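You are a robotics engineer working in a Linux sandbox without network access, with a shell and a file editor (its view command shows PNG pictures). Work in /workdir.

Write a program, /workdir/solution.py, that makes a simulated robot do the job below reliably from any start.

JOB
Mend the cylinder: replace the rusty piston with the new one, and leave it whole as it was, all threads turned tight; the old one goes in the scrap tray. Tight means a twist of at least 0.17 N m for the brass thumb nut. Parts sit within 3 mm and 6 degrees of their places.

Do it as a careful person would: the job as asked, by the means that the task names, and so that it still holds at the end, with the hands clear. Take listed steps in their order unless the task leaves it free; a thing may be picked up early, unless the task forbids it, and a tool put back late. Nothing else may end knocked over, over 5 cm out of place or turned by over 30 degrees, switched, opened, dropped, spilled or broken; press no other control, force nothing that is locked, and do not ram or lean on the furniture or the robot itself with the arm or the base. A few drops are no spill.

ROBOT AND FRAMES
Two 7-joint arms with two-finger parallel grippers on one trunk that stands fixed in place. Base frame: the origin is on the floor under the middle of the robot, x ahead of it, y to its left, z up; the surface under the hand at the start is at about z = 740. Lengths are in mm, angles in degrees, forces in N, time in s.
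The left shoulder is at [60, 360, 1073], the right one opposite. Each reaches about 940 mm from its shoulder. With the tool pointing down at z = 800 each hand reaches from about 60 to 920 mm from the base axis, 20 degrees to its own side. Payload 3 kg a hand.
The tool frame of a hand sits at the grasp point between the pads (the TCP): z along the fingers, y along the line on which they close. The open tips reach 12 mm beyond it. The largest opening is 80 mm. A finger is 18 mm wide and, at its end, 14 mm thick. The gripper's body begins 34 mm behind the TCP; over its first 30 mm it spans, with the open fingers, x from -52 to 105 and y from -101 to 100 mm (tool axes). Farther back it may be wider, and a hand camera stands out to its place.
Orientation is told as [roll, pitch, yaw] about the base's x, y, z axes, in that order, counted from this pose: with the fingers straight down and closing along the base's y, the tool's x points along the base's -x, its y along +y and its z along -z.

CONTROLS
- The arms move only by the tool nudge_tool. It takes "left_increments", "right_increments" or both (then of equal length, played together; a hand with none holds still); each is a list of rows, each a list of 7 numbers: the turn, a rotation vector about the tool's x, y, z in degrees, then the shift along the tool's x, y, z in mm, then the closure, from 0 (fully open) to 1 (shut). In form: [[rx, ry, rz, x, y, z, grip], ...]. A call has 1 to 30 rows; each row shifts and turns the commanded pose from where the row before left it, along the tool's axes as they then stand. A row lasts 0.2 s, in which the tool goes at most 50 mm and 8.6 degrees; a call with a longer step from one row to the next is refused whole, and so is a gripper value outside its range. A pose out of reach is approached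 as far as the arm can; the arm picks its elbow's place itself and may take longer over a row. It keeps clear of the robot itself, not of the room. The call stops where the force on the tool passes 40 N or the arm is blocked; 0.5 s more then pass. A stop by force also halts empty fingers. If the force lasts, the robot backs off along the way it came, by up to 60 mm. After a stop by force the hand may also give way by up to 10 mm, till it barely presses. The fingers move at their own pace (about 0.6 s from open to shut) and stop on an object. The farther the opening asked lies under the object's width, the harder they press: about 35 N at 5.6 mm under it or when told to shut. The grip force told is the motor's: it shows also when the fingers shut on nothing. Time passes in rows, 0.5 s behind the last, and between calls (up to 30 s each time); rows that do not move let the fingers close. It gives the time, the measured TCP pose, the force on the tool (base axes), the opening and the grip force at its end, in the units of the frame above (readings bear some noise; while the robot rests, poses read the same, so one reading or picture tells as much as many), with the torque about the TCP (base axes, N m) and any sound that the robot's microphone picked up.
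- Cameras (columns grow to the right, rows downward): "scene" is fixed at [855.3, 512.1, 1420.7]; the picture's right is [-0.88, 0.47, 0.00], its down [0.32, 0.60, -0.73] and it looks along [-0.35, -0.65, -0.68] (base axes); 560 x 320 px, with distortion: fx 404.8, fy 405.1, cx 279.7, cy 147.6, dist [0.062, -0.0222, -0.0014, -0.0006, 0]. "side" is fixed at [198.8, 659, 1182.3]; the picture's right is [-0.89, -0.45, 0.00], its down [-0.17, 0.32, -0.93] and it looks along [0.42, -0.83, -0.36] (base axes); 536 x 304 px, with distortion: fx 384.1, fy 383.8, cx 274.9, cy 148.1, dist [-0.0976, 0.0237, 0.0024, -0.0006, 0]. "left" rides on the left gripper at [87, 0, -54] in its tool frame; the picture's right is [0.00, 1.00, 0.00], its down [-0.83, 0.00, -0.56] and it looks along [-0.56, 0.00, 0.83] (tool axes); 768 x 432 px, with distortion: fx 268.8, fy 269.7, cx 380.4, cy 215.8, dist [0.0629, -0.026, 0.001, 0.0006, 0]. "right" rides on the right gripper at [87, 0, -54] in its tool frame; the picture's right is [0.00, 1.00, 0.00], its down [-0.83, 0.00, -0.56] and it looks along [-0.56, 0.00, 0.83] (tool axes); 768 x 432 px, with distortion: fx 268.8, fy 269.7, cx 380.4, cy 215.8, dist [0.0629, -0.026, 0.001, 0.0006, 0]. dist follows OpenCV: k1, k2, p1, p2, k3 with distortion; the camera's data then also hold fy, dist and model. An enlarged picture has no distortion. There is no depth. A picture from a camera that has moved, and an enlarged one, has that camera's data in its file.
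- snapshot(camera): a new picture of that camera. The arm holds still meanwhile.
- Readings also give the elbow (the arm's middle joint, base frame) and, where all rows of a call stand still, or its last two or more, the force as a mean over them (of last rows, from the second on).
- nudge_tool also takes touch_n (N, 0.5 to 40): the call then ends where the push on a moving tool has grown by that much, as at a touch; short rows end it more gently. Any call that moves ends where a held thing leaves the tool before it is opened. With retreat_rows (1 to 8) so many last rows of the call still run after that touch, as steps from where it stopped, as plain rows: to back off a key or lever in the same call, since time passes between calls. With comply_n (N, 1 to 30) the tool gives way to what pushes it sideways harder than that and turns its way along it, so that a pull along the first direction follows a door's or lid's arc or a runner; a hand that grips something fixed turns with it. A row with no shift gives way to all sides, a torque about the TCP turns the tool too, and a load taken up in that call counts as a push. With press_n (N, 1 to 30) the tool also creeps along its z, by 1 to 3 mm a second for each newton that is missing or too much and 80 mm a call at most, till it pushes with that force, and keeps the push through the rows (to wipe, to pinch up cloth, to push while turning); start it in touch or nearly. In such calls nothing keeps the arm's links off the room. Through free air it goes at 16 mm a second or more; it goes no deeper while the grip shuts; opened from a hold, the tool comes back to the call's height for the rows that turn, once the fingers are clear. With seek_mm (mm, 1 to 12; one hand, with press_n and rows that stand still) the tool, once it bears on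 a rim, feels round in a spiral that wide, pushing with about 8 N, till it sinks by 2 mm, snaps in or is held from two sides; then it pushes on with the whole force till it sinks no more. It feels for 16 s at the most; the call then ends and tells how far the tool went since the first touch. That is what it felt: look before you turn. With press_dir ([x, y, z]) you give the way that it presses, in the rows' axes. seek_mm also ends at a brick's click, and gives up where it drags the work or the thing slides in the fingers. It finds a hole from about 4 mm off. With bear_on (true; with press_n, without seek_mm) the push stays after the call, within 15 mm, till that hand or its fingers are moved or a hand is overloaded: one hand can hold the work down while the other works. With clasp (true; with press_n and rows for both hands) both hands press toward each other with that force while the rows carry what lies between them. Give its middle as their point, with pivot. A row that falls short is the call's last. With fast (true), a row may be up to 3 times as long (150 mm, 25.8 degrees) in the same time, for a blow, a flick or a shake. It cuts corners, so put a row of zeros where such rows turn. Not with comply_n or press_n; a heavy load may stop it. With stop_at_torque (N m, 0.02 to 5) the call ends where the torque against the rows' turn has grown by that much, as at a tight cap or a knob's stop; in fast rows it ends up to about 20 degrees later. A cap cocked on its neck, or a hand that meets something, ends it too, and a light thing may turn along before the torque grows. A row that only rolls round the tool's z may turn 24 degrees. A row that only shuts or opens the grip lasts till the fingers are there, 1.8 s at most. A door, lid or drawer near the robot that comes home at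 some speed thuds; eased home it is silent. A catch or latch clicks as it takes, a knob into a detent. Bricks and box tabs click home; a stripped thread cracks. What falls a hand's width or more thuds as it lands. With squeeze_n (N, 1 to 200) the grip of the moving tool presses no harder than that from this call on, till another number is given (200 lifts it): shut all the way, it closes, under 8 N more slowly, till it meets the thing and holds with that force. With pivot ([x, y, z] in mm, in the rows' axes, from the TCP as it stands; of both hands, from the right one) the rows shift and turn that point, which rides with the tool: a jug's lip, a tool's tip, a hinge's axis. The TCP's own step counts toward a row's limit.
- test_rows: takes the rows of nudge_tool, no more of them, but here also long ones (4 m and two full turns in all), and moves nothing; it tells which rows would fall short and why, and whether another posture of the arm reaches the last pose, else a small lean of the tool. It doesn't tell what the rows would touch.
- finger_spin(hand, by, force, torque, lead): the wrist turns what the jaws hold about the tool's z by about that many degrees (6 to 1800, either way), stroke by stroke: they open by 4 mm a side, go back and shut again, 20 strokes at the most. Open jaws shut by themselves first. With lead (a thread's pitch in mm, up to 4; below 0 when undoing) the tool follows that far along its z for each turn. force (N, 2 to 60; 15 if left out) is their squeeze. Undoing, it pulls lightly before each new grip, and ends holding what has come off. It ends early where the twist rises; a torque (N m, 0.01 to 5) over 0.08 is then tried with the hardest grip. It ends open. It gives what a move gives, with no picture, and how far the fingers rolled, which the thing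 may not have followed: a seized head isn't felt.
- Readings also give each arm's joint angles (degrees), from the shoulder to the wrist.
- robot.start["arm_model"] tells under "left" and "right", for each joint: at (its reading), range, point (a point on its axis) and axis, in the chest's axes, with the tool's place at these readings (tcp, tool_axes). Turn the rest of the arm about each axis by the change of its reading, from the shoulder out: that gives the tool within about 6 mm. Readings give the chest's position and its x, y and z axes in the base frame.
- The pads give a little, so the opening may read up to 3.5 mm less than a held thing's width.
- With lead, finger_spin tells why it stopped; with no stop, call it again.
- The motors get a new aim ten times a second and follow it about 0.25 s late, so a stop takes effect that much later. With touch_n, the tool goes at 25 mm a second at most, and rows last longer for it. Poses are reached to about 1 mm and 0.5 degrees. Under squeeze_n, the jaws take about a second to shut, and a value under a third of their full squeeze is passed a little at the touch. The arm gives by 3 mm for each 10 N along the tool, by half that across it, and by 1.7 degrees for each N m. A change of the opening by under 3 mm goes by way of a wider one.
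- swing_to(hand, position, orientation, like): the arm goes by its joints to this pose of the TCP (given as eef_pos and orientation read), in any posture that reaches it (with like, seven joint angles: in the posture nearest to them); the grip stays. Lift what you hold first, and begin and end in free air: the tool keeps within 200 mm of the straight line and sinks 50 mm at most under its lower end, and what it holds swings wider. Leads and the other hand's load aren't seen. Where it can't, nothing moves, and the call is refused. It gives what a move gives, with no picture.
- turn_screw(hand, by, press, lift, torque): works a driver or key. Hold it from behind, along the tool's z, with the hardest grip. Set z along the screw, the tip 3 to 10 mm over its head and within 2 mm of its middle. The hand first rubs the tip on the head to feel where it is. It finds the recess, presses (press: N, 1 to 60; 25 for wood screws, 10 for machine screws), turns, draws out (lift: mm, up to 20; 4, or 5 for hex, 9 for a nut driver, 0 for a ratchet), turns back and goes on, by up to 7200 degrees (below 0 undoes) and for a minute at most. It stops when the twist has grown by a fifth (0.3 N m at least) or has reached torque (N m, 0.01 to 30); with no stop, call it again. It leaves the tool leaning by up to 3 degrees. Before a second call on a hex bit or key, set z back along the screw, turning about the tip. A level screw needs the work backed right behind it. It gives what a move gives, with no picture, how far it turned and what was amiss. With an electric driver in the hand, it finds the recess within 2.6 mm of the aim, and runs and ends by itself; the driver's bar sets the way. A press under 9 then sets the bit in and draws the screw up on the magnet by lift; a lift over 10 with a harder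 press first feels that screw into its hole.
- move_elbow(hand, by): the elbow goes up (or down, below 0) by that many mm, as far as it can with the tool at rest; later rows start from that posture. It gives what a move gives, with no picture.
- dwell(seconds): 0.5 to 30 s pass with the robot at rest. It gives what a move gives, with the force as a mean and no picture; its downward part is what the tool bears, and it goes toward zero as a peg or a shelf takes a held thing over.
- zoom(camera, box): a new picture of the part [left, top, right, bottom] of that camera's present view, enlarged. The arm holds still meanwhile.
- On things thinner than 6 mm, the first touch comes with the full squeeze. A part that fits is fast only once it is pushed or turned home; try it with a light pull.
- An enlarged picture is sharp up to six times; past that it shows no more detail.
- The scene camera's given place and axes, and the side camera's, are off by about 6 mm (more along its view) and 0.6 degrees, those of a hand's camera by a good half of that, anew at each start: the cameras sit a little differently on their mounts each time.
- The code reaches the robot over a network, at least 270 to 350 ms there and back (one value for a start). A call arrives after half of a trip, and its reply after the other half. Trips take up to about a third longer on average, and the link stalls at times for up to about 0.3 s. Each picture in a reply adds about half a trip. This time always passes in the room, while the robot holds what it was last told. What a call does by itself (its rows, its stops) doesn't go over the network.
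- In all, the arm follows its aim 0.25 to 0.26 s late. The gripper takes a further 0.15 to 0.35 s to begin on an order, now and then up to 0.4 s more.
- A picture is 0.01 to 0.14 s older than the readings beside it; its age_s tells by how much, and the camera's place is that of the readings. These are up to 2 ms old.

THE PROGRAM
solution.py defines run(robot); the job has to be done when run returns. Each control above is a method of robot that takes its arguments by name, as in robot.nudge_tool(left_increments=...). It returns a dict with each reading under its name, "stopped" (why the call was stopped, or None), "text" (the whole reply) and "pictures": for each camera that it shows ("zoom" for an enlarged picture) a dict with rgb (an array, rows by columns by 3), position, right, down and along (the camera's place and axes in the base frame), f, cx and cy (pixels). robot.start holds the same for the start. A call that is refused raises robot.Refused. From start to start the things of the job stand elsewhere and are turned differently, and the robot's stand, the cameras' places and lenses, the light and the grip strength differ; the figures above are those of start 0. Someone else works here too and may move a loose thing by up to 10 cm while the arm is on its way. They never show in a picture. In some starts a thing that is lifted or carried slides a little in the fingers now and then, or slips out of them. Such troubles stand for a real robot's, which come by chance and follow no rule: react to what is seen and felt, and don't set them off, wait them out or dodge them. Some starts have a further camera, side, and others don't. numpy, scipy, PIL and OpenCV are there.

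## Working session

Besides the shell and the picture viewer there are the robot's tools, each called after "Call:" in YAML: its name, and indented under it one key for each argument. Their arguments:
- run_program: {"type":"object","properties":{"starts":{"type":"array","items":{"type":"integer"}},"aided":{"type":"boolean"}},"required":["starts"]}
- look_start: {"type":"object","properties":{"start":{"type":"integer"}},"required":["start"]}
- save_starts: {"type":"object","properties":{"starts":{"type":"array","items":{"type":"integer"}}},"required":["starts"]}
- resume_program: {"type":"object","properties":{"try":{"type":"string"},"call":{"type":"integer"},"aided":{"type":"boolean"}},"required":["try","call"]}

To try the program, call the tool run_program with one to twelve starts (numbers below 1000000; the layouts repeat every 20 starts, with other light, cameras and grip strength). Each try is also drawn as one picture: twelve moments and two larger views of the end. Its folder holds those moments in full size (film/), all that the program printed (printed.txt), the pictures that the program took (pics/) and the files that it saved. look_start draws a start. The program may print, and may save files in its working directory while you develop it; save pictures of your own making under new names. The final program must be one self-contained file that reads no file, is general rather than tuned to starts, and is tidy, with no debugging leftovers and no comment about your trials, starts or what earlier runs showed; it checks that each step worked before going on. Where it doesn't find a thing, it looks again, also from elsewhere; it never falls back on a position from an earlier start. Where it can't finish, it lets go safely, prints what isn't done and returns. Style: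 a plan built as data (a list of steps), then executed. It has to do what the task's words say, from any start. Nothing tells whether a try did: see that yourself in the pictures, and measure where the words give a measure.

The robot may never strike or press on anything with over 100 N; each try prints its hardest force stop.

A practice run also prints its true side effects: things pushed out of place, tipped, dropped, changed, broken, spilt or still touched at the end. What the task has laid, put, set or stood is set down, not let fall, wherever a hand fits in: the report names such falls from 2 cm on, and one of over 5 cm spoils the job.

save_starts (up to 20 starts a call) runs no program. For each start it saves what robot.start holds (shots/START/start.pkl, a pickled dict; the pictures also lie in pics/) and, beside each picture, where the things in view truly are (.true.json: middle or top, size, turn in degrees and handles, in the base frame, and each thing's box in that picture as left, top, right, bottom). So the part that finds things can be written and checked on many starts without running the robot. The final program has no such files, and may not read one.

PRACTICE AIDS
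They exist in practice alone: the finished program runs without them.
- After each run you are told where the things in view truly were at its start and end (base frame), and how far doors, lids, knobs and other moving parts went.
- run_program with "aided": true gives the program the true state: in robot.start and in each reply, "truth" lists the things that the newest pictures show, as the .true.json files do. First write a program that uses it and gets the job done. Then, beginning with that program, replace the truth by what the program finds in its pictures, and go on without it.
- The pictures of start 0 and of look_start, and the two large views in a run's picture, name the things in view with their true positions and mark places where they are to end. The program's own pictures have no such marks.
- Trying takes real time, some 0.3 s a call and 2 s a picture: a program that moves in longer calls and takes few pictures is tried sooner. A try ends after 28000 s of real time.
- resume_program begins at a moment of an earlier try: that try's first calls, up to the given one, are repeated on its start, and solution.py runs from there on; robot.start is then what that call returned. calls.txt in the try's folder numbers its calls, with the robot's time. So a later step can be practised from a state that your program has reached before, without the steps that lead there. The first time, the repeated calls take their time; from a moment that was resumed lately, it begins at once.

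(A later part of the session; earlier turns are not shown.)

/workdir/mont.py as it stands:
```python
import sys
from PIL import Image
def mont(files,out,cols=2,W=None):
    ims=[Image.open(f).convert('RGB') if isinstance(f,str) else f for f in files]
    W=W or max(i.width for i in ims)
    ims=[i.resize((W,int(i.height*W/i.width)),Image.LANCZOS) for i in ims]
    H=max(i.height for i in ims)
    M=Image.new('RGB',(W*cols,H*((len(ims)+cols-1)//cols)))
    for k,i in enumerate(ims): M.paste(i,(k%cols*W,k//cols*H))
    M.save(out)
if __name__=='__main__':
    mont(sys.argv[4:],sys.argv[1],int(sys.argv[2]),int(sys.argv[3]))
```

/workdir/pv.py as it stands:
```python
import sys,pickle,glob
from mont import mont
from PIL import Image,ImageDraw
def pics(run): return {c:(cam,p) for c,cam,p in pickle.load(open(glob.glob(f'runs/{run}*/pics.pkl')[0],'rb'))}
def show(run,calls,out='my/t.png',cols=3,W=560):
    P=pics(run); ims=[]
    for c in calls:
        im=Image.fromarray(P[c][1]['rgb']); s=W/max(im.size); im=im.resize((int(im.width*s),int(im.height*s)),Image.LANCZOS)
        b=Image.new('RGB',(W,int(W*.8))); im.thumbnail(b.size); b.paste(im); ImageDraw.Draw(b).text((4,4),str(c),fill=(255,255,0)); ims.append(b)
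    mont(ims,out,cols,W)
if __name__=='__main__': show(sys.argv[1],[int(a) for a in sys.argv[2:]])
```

```bash
cd /workdir && ls runs/030_start206/ && grep -n -i -E "setback|forced|step|stopped" runs/030_start206/log.txt | head -80; cat dev/s2.py; cat dev/e6.py
```

```text
calls.txt
film
film.png
log.txt
pics
pics.pkl
printed.txt
solution.py
state_0.pkl
state_1.pkl
state_2.pkl
state_3.pkl
state_4.pkl
state_5.pkl
state_6.pkl
state_7.pkl
state_8.pkl
state_9.pkl
1:STEP 0 at call 0: find the cylinder and the tray
15:STEP 1 at call 3: calibrate the hand cameras
48:STEP 2 at call 24: find the new piston
71:STEP 3 at call 37: take off the first nut
121:Setback while trying to take off the first nut: the first nut slipped out of the fingers.
163:  #95 t208.9 l n18  p[560.6, 228.5, 912.0] o[0.5, -0.1, 63.1] F[-0.5, -0.4, 0.2] Tz0.04 op0.1 J[50, 11, -35, 133, 10, 39, 71] E[177, 293, 1373] STOP stopped in row 7 (left hand): the held thing left the tool
164:     TEXT time: 208.9 | left joints allow a turn about the tool's z of: [280.0, -50.0] | heard: thud | stopped in row 7 (left hand): the held thing left the tool; the commanded pose is now the measured one
165:Setback while trying to take off the first nut: the first nut slipped out of the fingers.
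229:  #136 t288.9 l n18 {'touch_n': 3.0} p[383.5, 349.5, 770.4] o[0.3, 29.8, -14.9] F[1.0, 0.8, 0.1] Tz0.01 op23.9 J[44, 23, -35, 148, 13, 44, -20] E[227, 266, 1337] STOP stopped in row 8 (left hand): TOUCH
249:STEP 4 at call 148: take off the second nut
303:  #183 t400.9 l n19 {'touch_n': 3.0} p[518.9, 69.4, 766.5] o[0.2, -0.1, 45.0] F[0.7, 0.1, -0.8] Tz-0.01 op23.6 J[80, 45, -44, 122, 55, 36, 41] E[164, 108, 1256] STOP stopped in row 9 (left hand): TOUCH
309:STEP 5 at call 186: take off the cover
337:  #203 t443.9 l n20 {'touch_n': 3.0} p[419.9, 29.7, 775.8] o[0.4, 0.9, -105.0] F[-0.3, 0.5, -2.6] Tz0.01 op49.7 J[29, 26, 11, 137, -18, 18, -49] E[234, 242, 1324] STOP stopped in row 10 (left hand): TOUCH
344:STEP 6 at call 206: put the rusty piston in the tray
364:  #220 t476.5 l n19 {'touch_n': 3.0} p[563.7, -79.7, 836.7] o[-0.1, -0.1, -59.0] F[-0.3, -0.3, -0.1] Tz-0.04 op11.1 J[28, 39, 14, 99, -13, 43, -10] E[278, 218, 1267] STOP stopped in row 3 (left hand): TOUCH
383:STEP 7 at call 232: fit the new piston
404:Setback while trying to fit the new piston: the new piston slipped out of the fingers.
451:  #271 t559.4 l n6 {'touch_n': 5.0} p[540.5, 241.4, 857.8] o[0.2, 0.2, -99.6] F[0.6, 1.3, -0.6] Tz0.02 op11.5 J[5, 13, 9, 139, -5, 28, -82] E[210, 337, 1364] STOP stopped in row 6 (left hand): TOUCH
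454:STEP 8 at call 273: fit the cover
487:  #291 t597.9 l n10 {'touch_n': 5.0} p[540.6, 241.4, 849.0] o[0.3, 0.2, -99.4] F[-0.3, 0.2, -1.3] Tz0.03 op49.8 J[1, 14, 12, 138, -7, 27, -80] E[217, 342, 1359] STOP stopped in row 9 (left hand): TOUCH
490:STEP 9 at call 293: screw on the first nut
501:Setback while trying to screw on the first nut: the right arm did not get where it was going.
504:  #302 t621.5 r n26  p[374.1, 317.2, 1000.6] o[1.0, -0.2, -158.6] F[0.2, 0.9, 0.2] Tz0.03 op33.0 J[77, 43, -18, 67, 12, 73, -142] E[145, -100, 1250] STOP stopped in row 2 (right hand): the force on the tool passed its limit at 40 N (the readings are from after the stop)
512:Setback while trying to screw on the first nut: the right arm did not get where it was going.
520:Setback while trying to screw on the first nut: the right arm did not get where it was going.
528:Setback while trying to screw on the first nut: the right arm did not get where it was going.
536:Setback while trying to screw on the first nut: the right arm did not get where it was going.
544:Setback while trying to screw on the first nut: the right arm did not get where it was going.
549:  #339 t673.2 r n29  p[384.1, 321.6, 1006.0] o[0.6, -0.8, -137.5] F[0.6, 0.3, -1.3] Tz-0.02 op33.0 J[51, 46, 23, 62, -17, 76, -151] E[211, -123, 1239] STOP stopped in row 2 (right hand): the force on the tool passed its limit at 40 N (the readings are from after the stop) (hand on the other arm)
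557:Setback while trying to screw on the first nut: the right arm did not get where it was going.
573:Setback while trying to screw on the first nut: the right arm did not get where it was going.
581:Setback while trying to screw on the first nut: the right arm did not get where it was going.
592:Setback while trying to screw on the first nut: the right arm did not get where it was going.


# lets go of loads at random moments of a carry, to practise the recovery
_rng = np.random.default_rng(_OPT.get("seed", 0))
_NAMES = {"first nut": "brass thumb nut", "second nut": "brass thumb nut", "cover": "cylinder cover",
          "rusty piston": "rusty piston", "new piston": "new piston"}
_drops = {}
_plain_glide = Arm.glide


def _truth_of(job, thing, near):
    ts = [t for t in _OPT["spy"].last_truth if t["name"] == _NAMES[thing.name] and "centre" in t]
    others = [apply(p, o.kind.middle) for o, p in job.bench.others(thing) if o.kind is thing.kind]
    ts = [t for t in ts if all(np.linalg.norm(t["centre"] - p) > 8 for p in others)]
    return min(ts, key=lambda t: np.linalg.norm(t["centre"] - near)) if ts else None


def _glide(arm, targets, step=35.0):
    load = arm.load
    key = load and (_OPT["job"].step, load.thing.name)
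    if load and _OPT.get("armed") and _drops.get(key, 0) < _OPT.get("most", 1) and _rng.random() < _OPT.get("p", 0.8):
        _drops[key] = _drops.get(key, 0) + 1
        rows = arm.rows_through(targets, step)
        cyl = _OPT["job"].bench.cylinder[:2, 3]
        pose, w = arm.pose, []
        for r in rows:
            pose = pose @ frame(r[3:6], r[:3])
            w.append(1.0 + _OPT.get("near", 1.0) * (np.linalg.norm(pose[:2, 3] - cyl) < 100) * (np.linalg.norm(r[3:5]) > 3))
        k = _rng.choice(len(rows), p=np.array(w) / sum(w))
        k = max(0, k - 1)
        rows = rows[max(0, k + 4 - 30):k + 4] if not arm.play(rows[:max(0, k + 4 - 30)]) else []
        k = min(k, 26)
        for r in rows[k:]:
            r[6] = 1 - (load.hold.width + 7) / 80
        arm.load = None
        arm.play(rows)
        arm.set_jaws(0)
        arm.load = load
        load.thing.pose = arm.pose @ load.grip
        print(f"DROP {load.thing.name} at {apply(inverse(_OPT['job'].bench.cylinder), load.thing.pose[:3, 3]).round()}")
        arm.lose_load()
    _plain_glide(arm, targets, step)


Arm.glide = _glide
_plain_find, _plain_carry, _plain_out, _plain_print = Job.find, Job.carry, carry_out, print


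def print(*a):
    if "slipped out" in str(a[0]) and _LOG[-1].startswith("DROP"):
        return _log(*a)
    _plain_print(*a)


def _carry(job, *a):
    _OPT["armed"] = True
    try:
        return _plain_carry(job, *a)
    finally:
        _OPT["armed"] = False


def _find(job, thing):
    near = thing.pose[:3, 3].copy() if thing.pose is not None else np.array([600., 0, 760])
    try:
        _plain_find(job, thing)
    except Setback:
        job.overview()
        t = _truth_of(job, thing, near)
        print("NOT FOUND", thing.name, t and (t["centre"], t["tilt"], t["yaw"]))
        raise
    t = _truth_of(job, thing, thing.pose[:3, 3])
    middle = apply(thing.pose, (0, 0, {NUT: 7.5, COVER: 13}.get(thing.kind, 47)))
    if t and (job.step, thing.name) in _drops or t and abs(t["tilt"] - tilt_of(thing.pose)) > 4:
        off = np.linalg.norm(middle - t["centre"])
        (print if t["tilt"] > 3 or off > 3 or t["centre"][2] > 803 else _log)(
            f"FOUND #{_OPT['spy'].count} {thing.name} at {apply(inverse(job.bench.cylinder), t['centre']).round()} tilt {t['tilt']}/{tilt_of(thing.pose):.0f} off {off:.1f}")


def carry_out(job, step):
    _OPT["job"], job.step = job, step.words
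    return _plain_out(job, step)


Job.find, Job.carry = _find, _carry


def _before(job):
    global _rng
    _rng = np.random.default_rng(int(abs(job.arms[0].pose[:3, 3]).sum() * 1000) + _OPT.get("seed", 0))


_OPT["before"] = _before

_OPT["p"], _OPT["seed"] = 0.4, 7


def _after(job):
    out = []
    for nut in job.bench.nuts:
        job.reach_for_nut(nut)
        arm = job.arm
        arm.set_jaws(0, squeeze_n=FULL_SQUEEZE)
        y0, curve = arm.yaw(), []
        for i in range(8):
            arm.play(arm.roll_rows(-1.0, 1.0) + [arm.row()] * 2)
            curve.append(-arm.twist)
        out.append(f"{nut.name} undo-twist " + " ".join(f"{c:.2f}" for c in curve))
        job.leave_nut(nut)
    print("PROBE", " | ".join(out))
    job.stand_clear()


_OPT["after"] = _after


def _after(job):
    for way, nuts in ((1, job.bench.nuts[:1]), (-1, job.bench.nuts[1:])) if job.arms[0].shoulder[0] * 1000 % 2 < 1 else ((-1, job.bench.nuts[:1]), (1, job.bench.nuts[1:])):
        for nut in nuts:
            job.reach_for_nut(nut)
            arm = job.arm
            arm.set_jaws(0, squeeze_n=FULL_SQUEEZE)
            y0, out = arm.yaw(), []
            for i in range(9):
                arm.play(arm.roll_rows(1.0 * way, 1.0) + [arm.row()] * 2)
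                out.append(f"{y0 - arm.yaw():.1f}:{arm.twist:.2f}")
            print("CURVE", nut.name, way, *out)
            job.leave_nut(nut)
    job.stand_clear()


_OPT["after"] = _after
```

```bash
cd /workdir && cat dev/harness.py; cat pv2.py; cat mid.py
```

```text
# ================================================================ development harness (not part of the final program)
import pickle as _pk, base64 as _b64, zlib as _zl, traceback as _tb, builtins as _bi, time as _time
np.set_printoptions(precision=2, suppress=True, linewidth=200)
_OPT = {}
_LOG = []


def _log(*a):
    _LOG.append(" ".join(map(str, a)))


def print(*a):
    import sys
    if sys.exc_info()[0] not in (None, Setback):
        _bi.print("BUG", _tb.format_exc()[-700:])
        _log(_tb.format_exc())
    _log(*a)
    _bi.print(*a)


def _p(pose):
    if pose is None:
        return "None"
    if pose[2, 2] < -0.3:
        return f"{pose[:3, 3]} tyaw {tool_yaw(pose):.1f} lean {lean_of(pose):.1f}"
    return f"{pose[:3, 3]} yaw {yaw_of(pose):.2f} tilt {tilt_of(pose):.1f}"


class _Spy:
    def __init__(self, robot, count):
        self._r, self.count, self.start, self.Refused = robot, count, robot.start, robot.Refused
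        self.truth, self.pics, self.last_truth, self.keys = {}, [], [], set()

    def __getattr__(self, name):
        def call(**k):
            self.count += 1
            d = getattr(self._r, name)(**k)
            hand = next((h for h in ("left", "right") if f"{h}_increments" in k), None)
            if hand:
                o = {a: b for a, b in k.items() if "incr" not in a}
                g = lambda key: d.get(f"{hand}_{key}")
                _log(f"  #{self.count} t{d['time']} {hand[0]} n{len(k[hand + '_increments'])} {o or ''} p{g('eef_pos')} o{g('orientation')} "
                     f"F{g('mean force') or g('ft_force')} Tz{g('wrist_torque')[2]} op{g('opening')} J{[round(v) for v in g('joint angles')]} E{[round(v) for v in g('elbow')]}"
                     + (f" STOP {d['stopped'].replace('the force on the tool changed by as much as was asked', 'TOUCH').split('; the commanded')[0][:260]}" if d["stopped"] else ""))
                if "seek_mm" in k or _OPT.get("text") or any(w in d["text"] for w in ("crack", "thud", "click", "sound", "heard")):
                    _log("     TEXT", " | ".join(l for l in d["text"].split("\n") if not l.startswith(("left_", "right_", "chest")))[:600])
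                if "crack" in d["text"]:
                    print("CRACK at", self.count)
            else:
                _log(f"  #{self.count} {name} {k}")
                for pic in d.get("pictures", {}).values():
                    self.pics.append((self.count, k.get("camera"), {**pic, "truth": d.get("truth")}))
            if not hand:
                self.last_truth = d.get("truth") or []
            for t in d.get("truth") or []:
                if "centre" in t:
                    key = (t["name"], tuple(t["centre"]), t["tilt"], t["yaw"])
                    if not hand and key not in self.truth:
                        self.truth[key] = 1
                        _log("     TRUTH", *key)
            return d
        return call


def _dump(job):
    b = job.bench
    return dict(arm=job.arm and job.arm.name,
                arms={a.name: {**{k: v for k, v in a.__dict__.items() if k not in ("robot", "lens", "load")},
                               "lens": a.lens.__dict__} for a in job.arms},
                things={n: {k: v for k, v in t.__dict__.items() if k in ("fitted", "proud", "pose", "sure")} for n, t in b.things.items()},
                bench={k: v for k, v in b.__dict__.items() if k not in ("things", "nuts", "tray", "cover")})


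def _load(state, robot):
    job = Job.__new__(Job)
    job.bench, job.arms, job.tried = Bench(), [], []
    job.bench.__dict__.update(state["bench"])
    for n, t in state["things"].items():
        job.bench.things[n].__dict__.update(t)
    for n, d in state["arms"].items():
        a = Arm.__new__(Arm)
        job.arms.append(a)
        a.__dict__.update(d)
        a.lens = Lens.__new__(Lens)
        a.lens.__dict__.update(d["lens"])
        a.robot, a.load = robot, None
    job.arm = next((a for a in job.arms if a.name == state["arm"]), None)
    return job


def _trace(owner, name, show):
    inner = owner[name] if isinstance(owner, dict) else getattr(owner, name)

    def outer(*a, **k):
        t = _time.process_time()
        r = inner(*a, **k)
        t = _time.process_time() - t
        text = show(r, *a)
        if text is not None:
            _log(f"     {name}:", text, f"({t:.1f}s)" if t > 1 else "")
        return r
    owner.__setitem__(name, outer) if isinstance(owner, dict) else setattr(owner, name, outer)


def _ld(load):
    return f"hold {load.hold.centre} short {load.hold.short} exact {load.exact} grip turn {turn_of(load.grip @ FINGERS_DOWN)}"


_trace(globals(), "fit_cameras", lambda r, seen, c: f"n{len(seen)} " + " ".join(f"{k} {v[:3, 3]} {turn_of(v)}" for k, v in r[0].items()) + f" cyl {_p(r[1])} miss {r[2]:.2f}")
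_trace(globals(), "fit_plate", lambda r, v, pl, g, *a: f"{pl[0]} {_p(r)}" + ("" if r is None else f" d {r[:2, 3] - g[:2, 3]} {yaw_of(r) - yaw_of(g):.2f}"))
_trace(globals(), "fit_outline", lambda r, kind, seen, g, sp, *a: None if sp[3] > 30 or sp[5] > 30 else f"{kind.colour} n{len(seen)} {_p(r[0])} miss {r[1]:.2f} d {r[0][:3, 3] - g[:3, 3]}")
_trace(globals(), "measure", lambda r, kind, seen, *a: f"{kind.colour} n{len(seen)} {_p(r)}" + ("" if r is None else f" axis {r[:3, 2]}"))
_trace(Bench, "candidates", lambda r, b, t, v: f"{t.name} " + " ".join(str(p.round()) for p in r))
_trace(Bench, "settle", lambda r, b, t, p: f"{t.name} fitted {t.fitted} proud {t.proud:.1f} {_p(t.pose)}")
_trace(Bench, "take_in", lambda r, b, v: "; ".join(f"{t.name} {t.pose[:3, 3].round()}{'' if t.sure else '?'}" for t in r))
_trace(Job, "see_grip", lambda r, job: f"{r[:3, 3]} vs grip {job.load.grip[:3, 3]} turn {turn_of(inverse(job.load.grip) @ r)}")
_trace(Planner, "pick", lambda r, pl, place, a: f"{pl.thing.name} -> {place}: " + (f"{r[0].name} {_p(r[2])} {_ld(r[1])}" if r else "None"))
_trace(Job, "carry", lambda r, job, *a: _p(r))
_trace(Job, "turn", lambda r, job, nut, *a: f"{r[0]:.1f} {'STOPPED' * r[1]} proud {nut.proud:.2f} twist {job.arm.twist:.2f}")
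_trace(Job, "leave_nut", lambda r, job, nut: f"{nut.name} seen {r:.2f} reckoned {nut.proud:.2f}")


def run(robot):
    first, count = 0, 0
    if "state" in _OPT:
        first, count, state = _pk.loads(_zl.decompress(_b64.b64decode(_OPT["state"])))
    spy = _OPT["spy"] = _Spy(robot, count)
    job = _load(state, spy) if "state" in _OPT else Job(spy)
    try:
        if "before" in _OPT:
            _OPT["before"](job)
        for index, step in list(enumerate(PLAN))[first:_OPT.get("until")]:
            if index in _OPT.get("skip", ()):
                continue
            _log(f"STEP {index} at call {spy.count}: {step.words}")
            _pk.dump((index, spy.count, _dump(job)), open(f"state_{index}.pkl", "wb"))
            if not carry_out(job, step):
                job.give_up()
                print("Not done from", step.words)
                return
        _pk.dump((index + 1, spy.count, _dump(job)), open(f"state_{index + 1}.pkl", "wb"))
        if "after" in _OPT:
            _OPT["after"](job)
        print("FINISHED at call", spy.count)
    except Exception:
        print(_tb.format_exc())
    finally:
        _pk.dump(spy.pics, open("pics.pkl", "wb"))
        open("log.txt", "w").write("\n".join(_LOG) + "\n")
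import sys
from pv import pics
from mont import mont
from PIL import Image,ImageDraw
def show(items,out='my/t.png',cols=6,W=300,ratio=1.0):
    ims=[]; cache={}
    for run,c in items:
        P=cache.setdefault(run,None) or pics(run); cache[run]=P
        im=Image.fromarray(P[c][1]['rgb']); s=min(W/im.width,W*ratio/im.height); im=im.resize((int(im.width*s),int(im.height*s)),Image.LANCZOS)
        b=Image.new('RGB',(W,int(W*ratio))); b.paste(im); ImageDraw.Draw(b).text((4,4),f'{run[-2:]}#{c}',fill=(255,255,0)); ims.append(b)
    mont(ims,out,cols,W)
def before(run,c,n=3):
    return [(run,k) for k in sorted(pics(run)) if k<=c][-n:]
if __name__=='__main__':
    it=[]
    for a in sys.argv[1:]:
        r,c=a.split(':'); it+=before(r,int(c))
    show(it)
"""python3 mid.py RUN:STEP:THING ... : solution.py that picks up just after the forced drop in that step"""
import sys,re,pickle,base64,zlib,glob,subprocess
import numpy as np
subprocess.run(['python3','build.py'])
cases={}
for a in sys.argv[1:]:
    run,step,thing=a.split(':'); step=int(step); thing=thing.replace('_',' ')
    L=open(f'runs/{run}/log.txt').read().split('\n')
    i0=next(i for i,l in enumerate(L) if l.startswith(f'STEP {step} '))
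    i=next(i for i in range(i0,len(L)) if L[i].startswith('DROP '+thing))
    at=np.array(re.search(r'\[(.*)\]',L[i])[1].split(),float)
    m=next(m for l in L[i::-1] if (m:=re.match(r'\s+#(\d+) t(\S+) (\w)',l)))
    cases[float(m[2])]=(step,int(m[1]),pickle.load(open(f'runs/{run}/state_{step}.pkl','rb'))[2],thing,at.tolist(),{'l':'left','r':'right'}[m[3]])
    print(run,'call',m[1],'t',m[2])
s=open('solution.py').read()+f'''
_CASES=_pk.loads(_zl.decompress(_b64.b64decode({base64.b64encode(zlib.compress(pickle.dumps(cases)))!r})))
_run=run
def run(robot):
    t=min(_CASES,key=lambda t:abs(t-robot.start["time"])); step,count,state,name,at,hand=_CASES[t]
    _OPT["state"]=_b64.b64encode(_zl.compress(_pk.dumps((step,count,state)))); _OPT["until"]=step+1
    def before(job):
        for a in job.arms:
            a.read(robot.start); a.closure=1.0 if a.name==hand else max(0,1-a.opening/80)
        job.arm=next(a for a in job.arms if a.name==hand)
        t=job.bench.things[name]; t.pose=job.bench.cylinder@frame(at); t.fitted=t.sure=False; t.proud=0.0
        job.recover()
    _OPT["before"]=before
    _run(robot)
'''
open('solution.py','w').write(s)
```

```bash
cd /workdir && sed -n 484,612p runs/030_start206/log.txt | cut -c1-260
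```

```text
  #288 t587.3 l n4 {'touch_n': 6.0} p[539.5, 240.5, 904.2] o[-0.1, -0.2, -99.4] F[0.4, -0.3, -3.1] Tz0.0 op49.8 J[0, 7, 14, 138, -2, 35, -84] E[176, 340, 1379]
  #289 t588.4 l n1 {'touch_n': 6.0} p[540.9, 241.1, 903.5] o[0.3, 0.2, -99.5] F[0.0, 0.5, -2.7] Tz0.03 op49.8 J[0, 7, 14, 138, -3, 35, -83] E[176, 340, 1379]
  #290 t595.2 l n30 {'touch_n': 5.0} p[540.9, 241.5, 859.4] o[0.3, 0.2, -99.4] F[-0.2, -1.0, -2.5] Tz0.01 op49.8 J[1, 13, 13, 139, -6, 29, -81] E[210, 338, 1366]
  #291 t597.9 l n10 {'touch_n': 5.0} p[540.6, 241.4, 849.0] o[0.3, 0.2, -99.4] F[-0.3, 0.2, -1.3] Tz0.03 op49.8 J[1, 14, 12, 138, -7, 27, -80] E[217, 342, 1359] STOP stopped in row 9 (left hand): TOUCH
  #292 t599.3 l n1  p[540.7, 241.4, 849.0] o[0.3, 0.2, -99.5] F[0.0, 0.16, -0.48] Tz-0.01 op67.7 J[1, 14, 12, 138, -7, 27, -80] E[217, 342, 1359]
  #293 t601.0 l n4  p[540.4, 242.1, 909.9] o[0.3, 0.1, -99.4] F[-0.4, -0.5, 0.0] Tz0.01 op67.7 J[0, 6, 14, 138, -3, 36, -84] E[172, 341, 1379]
STEP 9 at call 293: screw on the first nut
  #294 t604.0 l n11  p[421.4, 271.3, 1010.6] o[0.1, -0.2, -13.9] F[-0.2, 0.0, -0.3] Tz-0.01 op67.7 J[-3, -28, 18, 155, 10, 52, -8] E[-17, 332, 1388]
  #295 snapshot {'camera': 'left'}
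     TRUTH cylinder cover (541.0, 242.0, 841.0) 0 -100.0
     fit_plate: 80.0 [540.43 240.53 752.  ] yaw -98.88 tilt 0.0 d [-0.1  -0.15] 0.58 
     take_in: first nut [379. 351. 752.]; second nut [519.  70. 752.]; scrap tray [565. -82. 752.]; rusty piston [563. -80. 756.] 
     pick: first nut -> cylinder: right [378.81 350.62 767.  ] tyaw -150.0 lean 0.0 hold (0, 0, 9.25) short 5.75 exact True grip turn [0. 0. 0.] 
  #296 t607.4 l n9  p[352.5, 478.4, 1100.5] o[0.0, 0.3, -0.4] F[0.1, 0.5, -0.5] Tz0.02 op67.7 J[-20, -44, -2, 154, -1, 71, -21] E[-95, 309, 1358]
  #297 t609.7 r n1  p[348.2, -479.5, 1099.4] o[-0.2, -0.3, -0.2] F[0.02, -0.08, 0.1] Tz0.0 op33.0 J[19, -55, -34, 153, -28, 78, 4] E[-132, -475, 1309]
  #298 t616.0 r n30  p[376.6, 332.9, 914.5] o[0.2, 0.1, -154.6] F[-0.4, -0.5, 0.3] Tz0.0 op33.0 J[75, 50, -15, 67, 12, 65, -145] E[153, -85, 1214]
  #299 t617.0 r n1  p[377.8, 332.4, 885.9] o[0.1, 0.1, -154.7] F[0.1, -0.3, 1.2] Tz-0.01 op33.0 J[76, 52, -16, 68, 14, 62, -146] E[156, -75, 1202]
Setback while trying to screw on the first nut: the right arm did not get where it was going.
  #300 move_elbow {'hand': 'right', 'by': 150}
  #301 t620.3 r n7  p[375.7, 330.5, 997.7] o[0.6, 0.1, -154.7] F[-0.8, 0.1, -6.2] Tz0.02 op33.0 J[75, 46, -15, 62, 11, 74, -144] E[157, -94, 1240]
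  #302 t621.5 r n26  p[374.1, 317.2, 1000.6] o[1.0, -0.2, -158.6] F[0.2, 0.9, 0.2] Tz0.03 op33.0 J[77, 43, -18, 67, 12, 73, -142] E[145, -100, 1250] STOP stopped in row 2 (right hand): the force on the tool passed its limit at 40 N (the readings are from after
  #303 swing_to {'hand': 'right', 'position': [350.0, -480.0, 1100.0], 'orientation': [0, 0, 0], 'like': [36.5, -11.3, 5.8, 135.1, 1.4, 56.1, 41.4]}
  #304 t630.5 r n19  p[461.1, 141.4, 1008.6] o[-0.2, 0.1, 51.4] F[0.8, 0.2, 0.2] Tz-0.02 op33.0 J[54, 20, -3, 102, 1, 59, -1] E[172, -215, 1344]
  #305 snapshot {'camera': 'right'}
     fit_plate: 80.0 [540.3  240.58 752.  ] yaw -98.96 tilt 0.0 d [-0.23 -0.11] 0.50 
     take_in: first nut [379. 351. 752.]; second nut [519.  70. 752.] 
     pick: first nut -> cylinder: right [378.81 350.62 767.  ] tyaw -120.0 lean 0.0 hold (0, 0, 9.25) short 5.75 exact True grip turn [0. 0. 0.] 
  #306 t636.4 r n28  p[385.9, 337.2, 917.9] o[0.0, 0.0, -133.3] F[0.6, 0.0, -0.7] Tz0.0 op33.0 J[50, 54, 25, 63, -22, 68, -153] E[224, -108, 1198]
Setback while trying to screw on the first nut: the right arm did not get where it was going.
  #307 move_elbow {'hand': 'right', 'by': 150}
  #308 t638.8 r n5  p[386.2, 336.8, 929.9] o[0.0, 0.1, -133.4] F[-0.5, 0.6, 0.7] Tz0.0 op33.0 J[55, 51, 16, 63, -14, 68, -156] E[213, -104, 1210]
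  #309 move_elbow {'hand': 'right', 'by': 150}
  #310 t641.1 r n5  p[386.1, 337.0, 929.7] o[0.0, 0.0, -133.4] F[-0.2, 0.8, 0.8] Tz-0.05 op33.0 J[55, 51, 16, 63, -14, 68, -156] E[214, -103, 1209]
  #311 move_elbow {'hand': 'right', 'by': 150}
  #312 t643.2 r n5  p[386.0, 337.0, 929.7] o[0.0, 0.0, -133.4] F[-0.4, -0.9, 0.0] Tz0.01 op33.0 J[55, 51, 16, 63, -14, 68, -156] E[214, -103, 1209]
  #313 t644.3 r n4  p[386.0, 337.0, 929.7] o[0.0, 0.0, -133.4] F[-0.6, 0.3, -0.8] Tz-0.01 op33.0 J[55, 51, 16, 63, -14, 68, -156] E[214, -103, 1209]
Setback while trying to screw on the first nut: the right arm did not get where it was going.
  #314 move_elbow {'hand': 'right', 'by': 150}
  #315 t646.4 r n5  p[386.0, 337.0, 929.7] o[0.0, 0.0, -133.4] F[0.9, -0.4, -0.8] Tz-0.01 op33.0 J[55, 51, 16, 63, -14, 68, -156] E[214, -103, 1209]
  #316 move_elbow {'hand': 'right', 'by': 150}
  #317 t648.5 r n5  p[386.1, 337.0, 929.7] o[0.0, 0.0, -133.4] F[-1.1, -0.4, -0.4] Tz0.01 op33.0 J[55, 51, 16, 63, -14, 68, -156] E[214, -103, 1209]
  #318 move_elbow {'hand': 'right', 'by': 150}
  #319 t650.6 r n5  p[386.0, 337.0, 929.7] o[0.0, 0.0, -133.4] F[-0.1, -0.3, -0.7] Tz-0.02 op33.0 J[55, 51, 16, 63, -14, 68, -156] E[214, -103, 1209]
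  #320 t651.6 r n4  p[386.0, 337.0, 929.7] o[0.0, 0.0, -133.4] F[-0.6, 0.5, 0.2] Tz0.02 op33.0 J[55, 51, 16, 63, -14, 68, -156] E[214, -103, 1209]
Setback while trying to screw on the first nut: the right arm did not get where it was going.
  #321 move_elbow {'hand': 'right', 'by': 150}
  #322 t653.7 r n5  p[386.1, 337.0, 929.7] o[0.0, 0.0, -133.4] F[-0.6, -0.1, -0.3] Tz0.01 op33.0 J[55, 51, 16, 63, -14, 68, -156] E[214, -103, 1209]
  #323 move_elbow {'hand': 'right', 'by': 150}
  #324 t655.8 r n5  p[386.0, 337.0, 929.7] o[0.0, 0.0, -133.4] F[-0.6, 0.0, 0.1] Tz-0.03 op33.0 J[55, 51, 16, 63, -14, 68, -156] E[214, -103, 1209]
  #325 move_elbow {'hand': 'right', 'by': 150}
  #326 t658.0 r n5  p[386.1, 337.0, 929.7] o[0.0, 0.0, -133.4] F[-0.4, -0.1, -0.3] Tz0.03 op33.0 J[55, 51, 16, 63, -14, 68, -156] E[214, -103, 1209]
  #327 t659.2 r n4  p[386.0, 337.0, 929.7] o[0.0, 0.0, -133.4] F[0.2, 0.1, -0.4] Tz-0.01 op33.0 J[55, 51, 16, 63, -14, 68, -156] E[214, -103, 1209]
Setback while trying to screw on the first nut: the right arm did not get where it was going.
  #328 move_elbow {'hand': 'right', 'by': 150}
  #329 t661.4 r n5  p[386.1, 337.0, 929.7] o[0.0, 0.0, -133.4] F[1.1, 0.3, -0.4] Tz-0.03 op33.0 J[55, 51, 16, 63, -14, 68, -156] E[214, -103, 1209]
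  #330 move_elbow {'hand': 'right', 'by': 150}
  #331 t663.5 r n5  p[386.0, 337.0, 929.7] o[0.0, 0.0, -133.4] F[0.0, 1.2, 0.4] Tz-0.01 op33.0 J[55, 51, 16, 63, -14, 68, -156] E[214, -103, 1209]
  #332 move_elbow {'hand': 'right', 'by': 150}
  #333 t665.6 r n5  p[386.1, 337.0, 929.7] o[0.0, 0.0, -133.4] F[0.0, 0.2, 0.1] Tz0.03 op33.0 J[55, 51, 16, 63, -14, 68, -156] E[214, -103, 1209]
  #334 t666.8 r n4  p[386.0, 336.9, 946.0] o[0.0, 0.0, -133.4] F[0.5, 0.3, 0.6] Tz0.03 op33.0 J[55, 50, 16, 62, -14, 69, -156] E[208, -106, 1212]
Setback while trying to screw on the first nut: the right arm did not get where it was going.
  #335 move_elbow {'hand': 'right', 'by': 150}
  #336 t669.3 r n4  p[386.1, 335.7, 982.9] o[0.0, 0.1, -133.4] F[-0.4, -0.3, -0.3] Tz0.01 op33.0 J[55, 49, 17, 59, -13, 73, -156] E[203, -110, 1222]
  #337 move_elbow {'hand': 'right', 'by': 150}
  #338 t672.0 r n2  p[386.5, 333.4, 1002.7] o[0.4, -0.6, -133.5] F[1.2, -2.7, -11.6] Tz0.0 op33.0 J[52, 50, 23, 56, -18, 78, -155] E[215, -113, 1221]
  #339 t673.2 r n29  p[384.1, 321.6, 1006.0] o[0.6, -0.8, -137.5] F[0.6, 0.3, -1.3] Tz-0.02 op33.0 J[51, 46, 23, 62, -17, 76, -151] E[211, -123, 1239] STOP stopped in row 2 (right hand): the force on the tool passed its limit at 40 N (the readings are from aft
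  #340 swing_to {'hand': 'right', 'position': [350.0, -480.0, 1100.0], 'orientation': [0, 0, 0], 'like': [36.5, -11.3, 5.8, 135.1, 1.4, 56.1, 41.4]}
  #341 t682.4 r n19  p[460.5, 144.4, 1009.9] o[-0.1, 0.3, 51.4] F[-0.1, 0.5, 1.6] Tz0.01 op33.0 J[52, 20, -1, 101, 0, 60, 0] E[176, -214, 1343]
  #342 snapshot {'camera': 'right'}
     fit_plate: 80.0 [540.3  240.93 752.  ] yaw -98.93 tilt 0.0 d [-0.22  0.24] 0.52 
     take_in: first nut [379. 351. 752.]; second nut [519.  70. 752.] 
     pick: first nut -> cylinder: right [378.81 350.62 767.  ] tyaw 180.0 lean 0.0 hold (0, 0, 9.25) short 5.75 exact True grip turn [0. 0. 0.] 
  #343 t687.1 r n21  p[382.6, 337.2, 917.7] o[-0.1, 0.3, 172.4] F[0.2, 0.1, -0.1] Tz-0.02 op33.0 J[54, 52, 18, 64, -16, 66, -100] E[214, -103, 1204]
Setback while trying to screw on the first nut: the right arm did not get where it was going.
  #344 move_elbow {'hand': 'right', 'by': 150}
  #345 t689.5 r n5  p[382.3, 336.3, 945.3] o[-0.2, 0.2, 172.3] F[-0.4, -0.3, 0.6] Tz-0.01 op33.0 J[56, 50, 15, 63, -12, 68, -102] E[205, -107, 1218]
  #346 move_elbow {'hand': 'right', 'by': 150}
  #347 t691.6 r n4  p[382.2, 336.4, 945.0] o[-0.2, 0.2, 172.3] F[-0.4, -0.5, 0.3] Tz-0.02 op33.0 J[56, 50, 15, 63, -12, 68, -102] E[205, -107, 1218]
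  #348 move_elbow {'hand': 'right', 'by': 150}
  #349 t694.0 r n4  p[382.1, 336.5, 962.5] o[-0.2, 0.2, 172.3] F[-0.9, 0.4, 0.2] Tz-0.05 op33.0 J[56, 49, 15, 62, -12, 70, -102] E[204, -106, 1221]
  #350 t695.2 r n2  p[383.5, 335.1, 995.0] o[-0.2, 0.2, 172.3] F[0.6, 0.4, -0.3] Tz0.01 op33.0 J[56, 48, 16, 60, -12, 74, -102] E[201, -111, 1230]
  #351 t700.8 r n24  p[353.1, -480.3, 1100.9] o[0.1, 0.3, -0.1] F[0.0, -1.5, 0.3] Tz0.02 op33.0 J[-7, -45, -13, 153, -10, 72, -13] E[-108, -358, 1353]
  #352 swing_to {'hand': 'right', 'position': [350.0, -480.0, 1100.0], 'orientation': [0, 0, 0], 'like': [36.5, -11.3, 5.8, 135.1, 1.4, 56.1, 41.4]}
  #353 t707.0 r n19  p[464.6, 140.9, 1009.5] o[0.1, -0.1, 51.4] F[0.4, -1.0, 1.0] Tz0.01 op33.0 J[54, 20, -4, 101, 2, 59, -1] E[171, -214, 1342]
  #354 snapshot {'camera': 'right'}
     fit_plate: 80.0 [540.25 240.48 752.  ] yaw -98.90 tilt 0.0 d [-0.28 -0.21] 0.55 
     take_in: first nut [379. 351. 752.]; second nut [519.  70. 752.] 
     pick: first nut -> cylinder: right [378.81 350.62 767.  ] tyaw 150.0 lean 0.0 hold (0, 0, 9.25) short 5.75 exact True grip turn [0. 0. 0.] 
  #355 t711.0 r n17  p[382.5, 336.1, 917.7] o[0.0, 0.2, 143.3] F[-0.3, 0.1, -0.7] Tz0.01 op33.0 J[57, 51, 14, 64, -12, 66, -73] E[208, -100, 1211]
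Setback while trying to screw on the first nut: the right arm did not get where it was going.
  #356 move_elbow {'hand': 'right', 'by': 150}
  #357 t713.2 r n5  p[382.9, 336.2, 921.6] o[-0.1, 0.1, 143.1] F[-0.8, -0.7, 0.7] Tz-0.02 op33.0 J[57, 51, 14, 64, -12, 66, -73] E[208, -104, 1210]
  #358 move_elbow {'hand': 'right', 'by': 150}
  #359 t715.3 r n5  p[382.8, 336.2, 921.6] o[0.0, 0.1, 143.2] F[0.4, 1.8, 0.5] Tz0.0 op33.0 J[57, 51, 14, 64, -12, 66, -73] E[208, -104, 1210]
  #360 move_elbow {'hand': 'right', 'by': 150}
  #361 t717.5 r n5  p[382.8, 336.2, 921.6] o[0.0, 0.2, 143.2] F[0.1, 0.9, 0.3] Tz-0.01 op33.0 J[57, 51, 14, 64, -12, 66, -73] E[208, -104, 1210]
  #362 t718.5 r n4  p[382.8, 336.2, 921.6] o[0.0, 0.2, 143.2] F[-0.7, 0.6, 0.3] Tz-0.03 op33.0 J[57, 51, 14, 64, -12, 66, -73] E[208, -104, 1210]
Setback while trying to screw on the first nut: the right arm did not get where it was going.
  #363 move_elbow {'hand': 'right', 'by': 150}
  #364 t721.4 r n5  p[383.5, 334.6, 1009.1] o[0.0, 0.1, 143.2] F[-0.3, -0.2, -0.5] Tz0.01 op33.0 J[57, 47, 15, 58, -11, 76, -74] E[202, -109, 1231]
  #365 t727.2 r n24  p[349.2, -480.0, 1102.2] o[-0.2, 0.1, -0.1] F[-0.6, -0.8, 0.4] Tz0.04 op33.0 J[0, -48, -19, 153, -15, 73, -9] E[-123, -385, 1345]
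  #366 swing_to {'hand': 'right', 'position': [350.0, -480.0, 1100.0], 'orientation': [0, 0, 0], 'like': [36.5, -11.3, 5.8, 135.1, 1.4, 56.1, 41.4]}
  #367 t733.3 r n19  p[462.0, 145.4, 1014.1] o[-0.1, -0.2, 51.1] F[0.7, 0.4, -0.8] Tz0.0 op33.0 J[54, 20, -3, 101, 1, 60, 0] E[172, -213, 1344]
  #368 snapshot {'camera': 'right'}
     fit_plate: 80.0 [540.1  240.42 752.  ] yaw -98.96 tilt 0.0 d [-0.43 -0.26] 0.50 
     take_in: first nut [379. 351. 752.]; second nut [519.  70. 752.] 
     pick: first nut -> cylinder: right [378.81 350.62 767.  ] tyaw 120.0 lean 0.0 hold (0, 0, 9.25) short 5.75 exact True grip turn [0. 0. 0.] 
  #369 t736.5 r n13  p[381.8, 338.1, 915.9] o[-0.2, -0.1, 116.8] F[-0.1, 0.1, 0.2] Tz0.02 op33.0 J[59, 51, 10, 64, -9, 65, -48] E[200, -96, 1207]
Setback while trying to screw on the first nut: the right arm did not get where it was going.
  #370 move_elbow {'hand': 'right', 'by': 150}
  #371 t738.6 r n5  p[381.8, 338.1, 918.0] o[-0.2, -0.1, 116.6] F[0.7, -0.1, -0.5] Tz0.03 op33.0 J[59, 51, 10, 64, -9, 65, -48] E[199, -100, 1207]
  #372 move_elbow {'hand': 'right', 'by': 150}
  #373 t740.8 r n5  p[381.8, 338.1, 918.0] o[-0.2, -0.1, 116.6] F[0.3, -0.1, -0.9] Tz0.0 op33.0 J[59, 51, 10, 64, -9, 65, -48] E[199, -100, 1207]
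  #374 move_elbow {'hand': 'right', 'by': 150}
  #375 t742.9 r n5  p[381.8, 338.1, 918.0] o[-0.2, -0.1, 116.6] F[0.3, 0.1, -0.3] Tz0.01 op33.0 J[59, 51, 10, 64, -9, 65, -48] E[199, -100, 1207]
  #376 t743.9 r n4  p[381.8, 338.1, 918.0] o[-0.2, -0.1, 116.6] F[0.1, -0.9, -0.7] Tz-0.07 op33.0 J[59, 51, 10, 64, -9, 65, -48] E[199, -100, 1207]
While stopping: the right arm did not get where it was going
  #377 t745.0 r n28  p[381.8, 338.1, 918.0] o[-0.2, -0.1, 116.6] F[0.3, -0.1, -0.3] Tz-0.01 op33.0 J[59, 51, 10, 64, -9, 65, -48] E[199, -100, 1207]
While stopping: the right arm did not get where it was going
Not done from screw on the first nut
```

View /workdir/runs/030_start206/film.png

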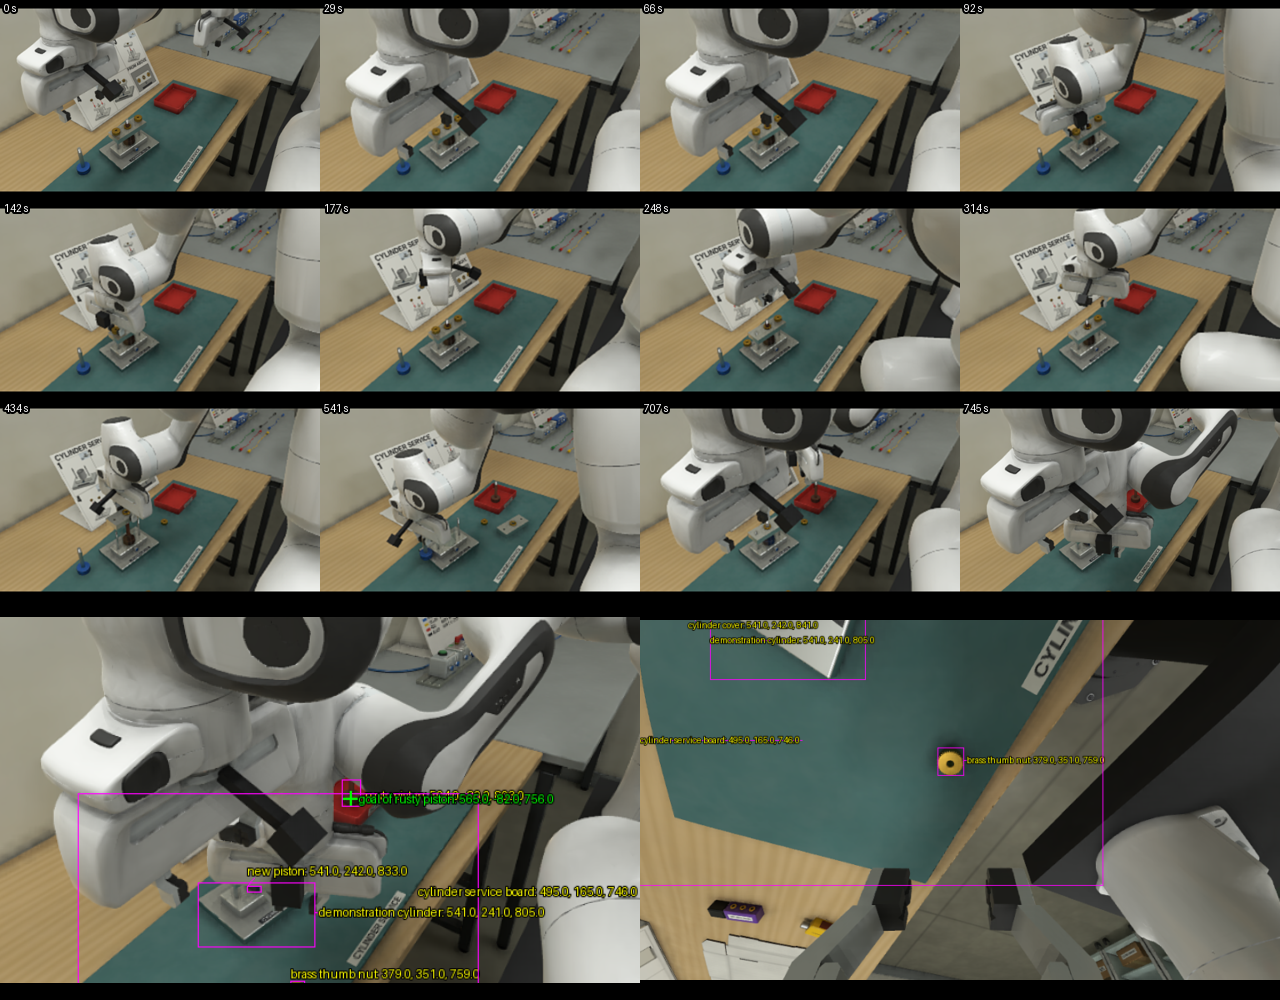

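```bash
cd /workdir && grep -n -E "Setback|DROP|FOUND|STEP|pick:|settle|measure|TRUTH brass" runs/030_start211/log.txt | cut -c1-220 | tail -60; cat runs/030_start211/printed.txt | tail -20
```

```text
129:     TRUTH brass thumb nut (725.0, 105.0, 765.0) 90 -179.0
147:     measure: brass n3 [724.15  93.8  764.12] yaw 89.21 tilt 86.0 axis [0.01 1.   0.07] (1.7s)
148:     settle: first nut fitted False proud 6.1 [724.15  93.8  764.12] yaw 89.21 tilt 86.0 
149:FOUND #90 first nut at [-9. 75. 13.] tilt 90/86 off 3.8
170:     measure: brass n3 [724.39  93.85 763.85] yaw 91.31 tilt 86.3 axis [-0.02  1.    0.06] (1.8s)
171:     settle: first nut fitted False proud 6.1 [724.39  93.85 763.85] yaw 91.31 tilt 86.3 
172:     pick: first nut -> mat: None (1.3s)
173:Setback while trying to take off the first nut: no hand can get at the first nut.
193:     measure: brass n3 [723.89  93.76 763.88] yaw 88.98 tilt 86.2 axis [0.02 1.   0.07] (1.9s)
194:     settle: first nut fitted False proud 6.1 [723.89  93.76 763.88] yaw 88.98 tilt 86.2 
215:     measure: brass n3 [724.64  93.94 763.91] yaw 92.04 tilt 85.7 axis [-0.04  1.    0.08] (1.7s)
216:     settle: first nut fitted False proud 6.1 [724.64  93.94 763.91] yaw 92.04 tilt 85.7 
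217:FOUND #132 first nut at [-9. 75. 13.] tilt 90/86 off 3.7
218:     pick: first nut -> mat: None (1.2s)
219:Setback while trying to take off the first nut: no hand can get at the first nut.
236:     measure: brass n3 [724.15 112.19 765.07] yaw -89.01 tilt 92.4 axis [ 0.02 -1.   -0.04] (1.7s)
237:     settle: first nut fitted False proud 6.1 [724.15 112.19 765.07] yaw -89.01 tilt 92.4 
261:     measure: brass n3 [723.9   93.8  763.64] yaw 89.36 tilt 86.3 axis [0.01 1.   0.07] (1.8s)
262:     settle: first nut fitted False proud 6.1 [723.9   93.8  763.64] yaw 89.36 tilt 86.3 
263:     pick: first nut -> mat: None (1.3s)
264:Setback while trying to take off the first nut: no hand can get at the first nut.
284:     measure: brass n3 [723.91 112.37 765.44] yaw -88.86 tilt 91.8 axis [ 0.02 -1.   -0.03] (1.8s)
285:     settle: first nut fitted False proud 6.1 [723.91 112.37 765.44] yaw -88.86 tilt 91.8 
310:     measure: brass n3 [723.72  93.65 763.53] yaw 88.10 tilt 84.8 axis [0.03 1.   0.09] (1.6s)
311:     settle: first nut fitted False proud 6.1 [723.72  93.65 763.53] yaw 88.10 tilt 84.8 
312:FOUND #191 first nut at [-9. 75. 13.] tilt 90/85 off 4.1
313:     pick: first nut -> mat: None (1.2s)
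314:Setback while trying to take off the first nut: no hand can get at the first nut.
331:     measure: brass n3 [724.31  93.75 764.22] yaw 91.31 tilt 86.2 axis [-0.02  1.    0.07] (1.5s)
332:     settle: first nut fitted False proud 6.1 [724.31  93.75 764.22] yaw 91.31 tilt 86.2 
353:     measure: brass n3 [724.11 112.38 765.12] yaw -88.62 tilt 92.7 axis [ 0.02 -1.   -0.05] (1.6s)
354:     settle: first nut fitted False proud 6.1 [724.11 112.38 765.12] yaw -88.62 tilt 92.7 
355:     pick: first nut -> mat: None (1.0s)
356:Setback while trying to take off the first nut: no hand can get at the first nut.
377:     measure: brass n3 [723.73  93.64 763.54] yaw 88.10 tilt 85.7 axis [0.03 1.   0.08] (1.7s)
378:     settle: first nut fitted False proud 6.1 [723.73  93.64 763.54] yaw 88.10 tilt 85.7 
379:FOUND #232 first nut at [-9. 75. 13.] tilt 90/86 off 4.1
407:     measure: brass n3 [723.99  93.88 763.82] yaw 89.57 tilt 86.0 axis [0.01 1.   0.07] (1.8s)
408:     settle: first nut fitted False proud 6.1 [723.99  93.88 763.82] yaw 89.57 tilt 86.0 
409:     pick: first nut -> mat: None (1.2s)
410:Setback while trying to take off the first nut: no hand can get at the first nut.
427:     measure: brass n3 [724.05 112.13 765.63] yaw -86.17 tilt 93.0 axis [ 0.07 -1.   -0.05] (1.6s)
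428:     settle: first nut fitted False proud 6.1 [724.05 112.13 765.63] yaw -86.17 tilt 93.0 
453:     measure: brass n3 [723.82  93.84 763.55] yaw 88.98 tilt 85.6 axis [0.02 1.   0.08] (1.1s)
454:     settle: first nut fitted False proud 6.1 [723.82  93.84 763.55] yaw 88.98 tilt 85.6 
455:FOUND #281 first nut at [-9. 75. 13.] tilt 90/86 off 3.9
456:     pick: first nut -> mat: None 
457:Setback while trying to take off the first nut: no hand can get at the first nut.
479:     measure: brass n3 [724.28 112.11 765.23] yaw -91.20 tilt 93.7 axis [-0.02 -1.   -0.06] (1.3s)
480:     settle: first nut fitted False proud 6.1 [724.28 112.11 765.23] yaw -91.20 tilt 93.7 
505:     measure: brass n3 [724.29 112.38 765.11] yaw -91.35 tilt 93.6 axis [-0.02 -1.   -0.06] (1.1s)
506:     settle: first nut fitted False proud 6.1 [724.29 112.38 765.11] yaw -91.35 tilt 93.6 
507:     pick: first nut -> mat: None 
508:Setback while trying to take off the first nut: no hand can get at the first nut.
529:     measure: brass n3 [724.07 112.21 764.96] yaw -90.48 tilt 93.8 axis [-0.01 -1.   -0.07] (1.7s)
530:     settle: first nut fitted False proud 6.1 [724.07 112.21 764.96] yaw -90.48 tilt 93.8 
554:     measure: brass n3 [723.87  93.88 763.73] yaw 89.13 tilt 86.1 axis [0.02 1.   0.07] (1.2s)
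555:     settle: first nut fitted False proud 6.1 [723.87  93.88 763.73] yaw 89.13 tilt 86.1 
556:     pick: first nut -> mat: None 
557:Setback while trying to take off the first nut: no hand can get at the first nut.
Setback while trying to take off the first nut: the first nut slipped out of the fingers.
FOUND #90 first nut at [-9. 75. 13.] tilt 90/86 off 3.8
Setback while trying to take off the first nut: no hand can get at the first nut.
FOUND #132 first nut at [-9. 75. 13.] tilt 90/86 off 3.7
Setback while trying to take off the first nut: no hand can get at the first nut.
Setback while trying to take off the first nut: no hand can get at the first nut.
FOUND #191 first nut at [-9. 75. 13.] tilt 90/85 off 4.1
Setback while trying to take off the first nut: no hand can get at the first nut.
Setback while trying to take off the first nut: no hand can get at the first nut.
FOUND #232 first nut at [-9. 75. 13.] tilt 90/86 off 4.1
Setback while trying to take off the first nut: no hand can get at the first nut.
FOUND #281 first nut at [-9. 75. 13.] tilt 90/86 off 3.9
Setback while trying to take off the first nut: no hand can get at the first nut.
Setback while trying to take off the first nut: no hand can get at the first nut.
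Setback while trying to take off the first nut: no hand can get at the first nut.
Not done from take off the first nut
```

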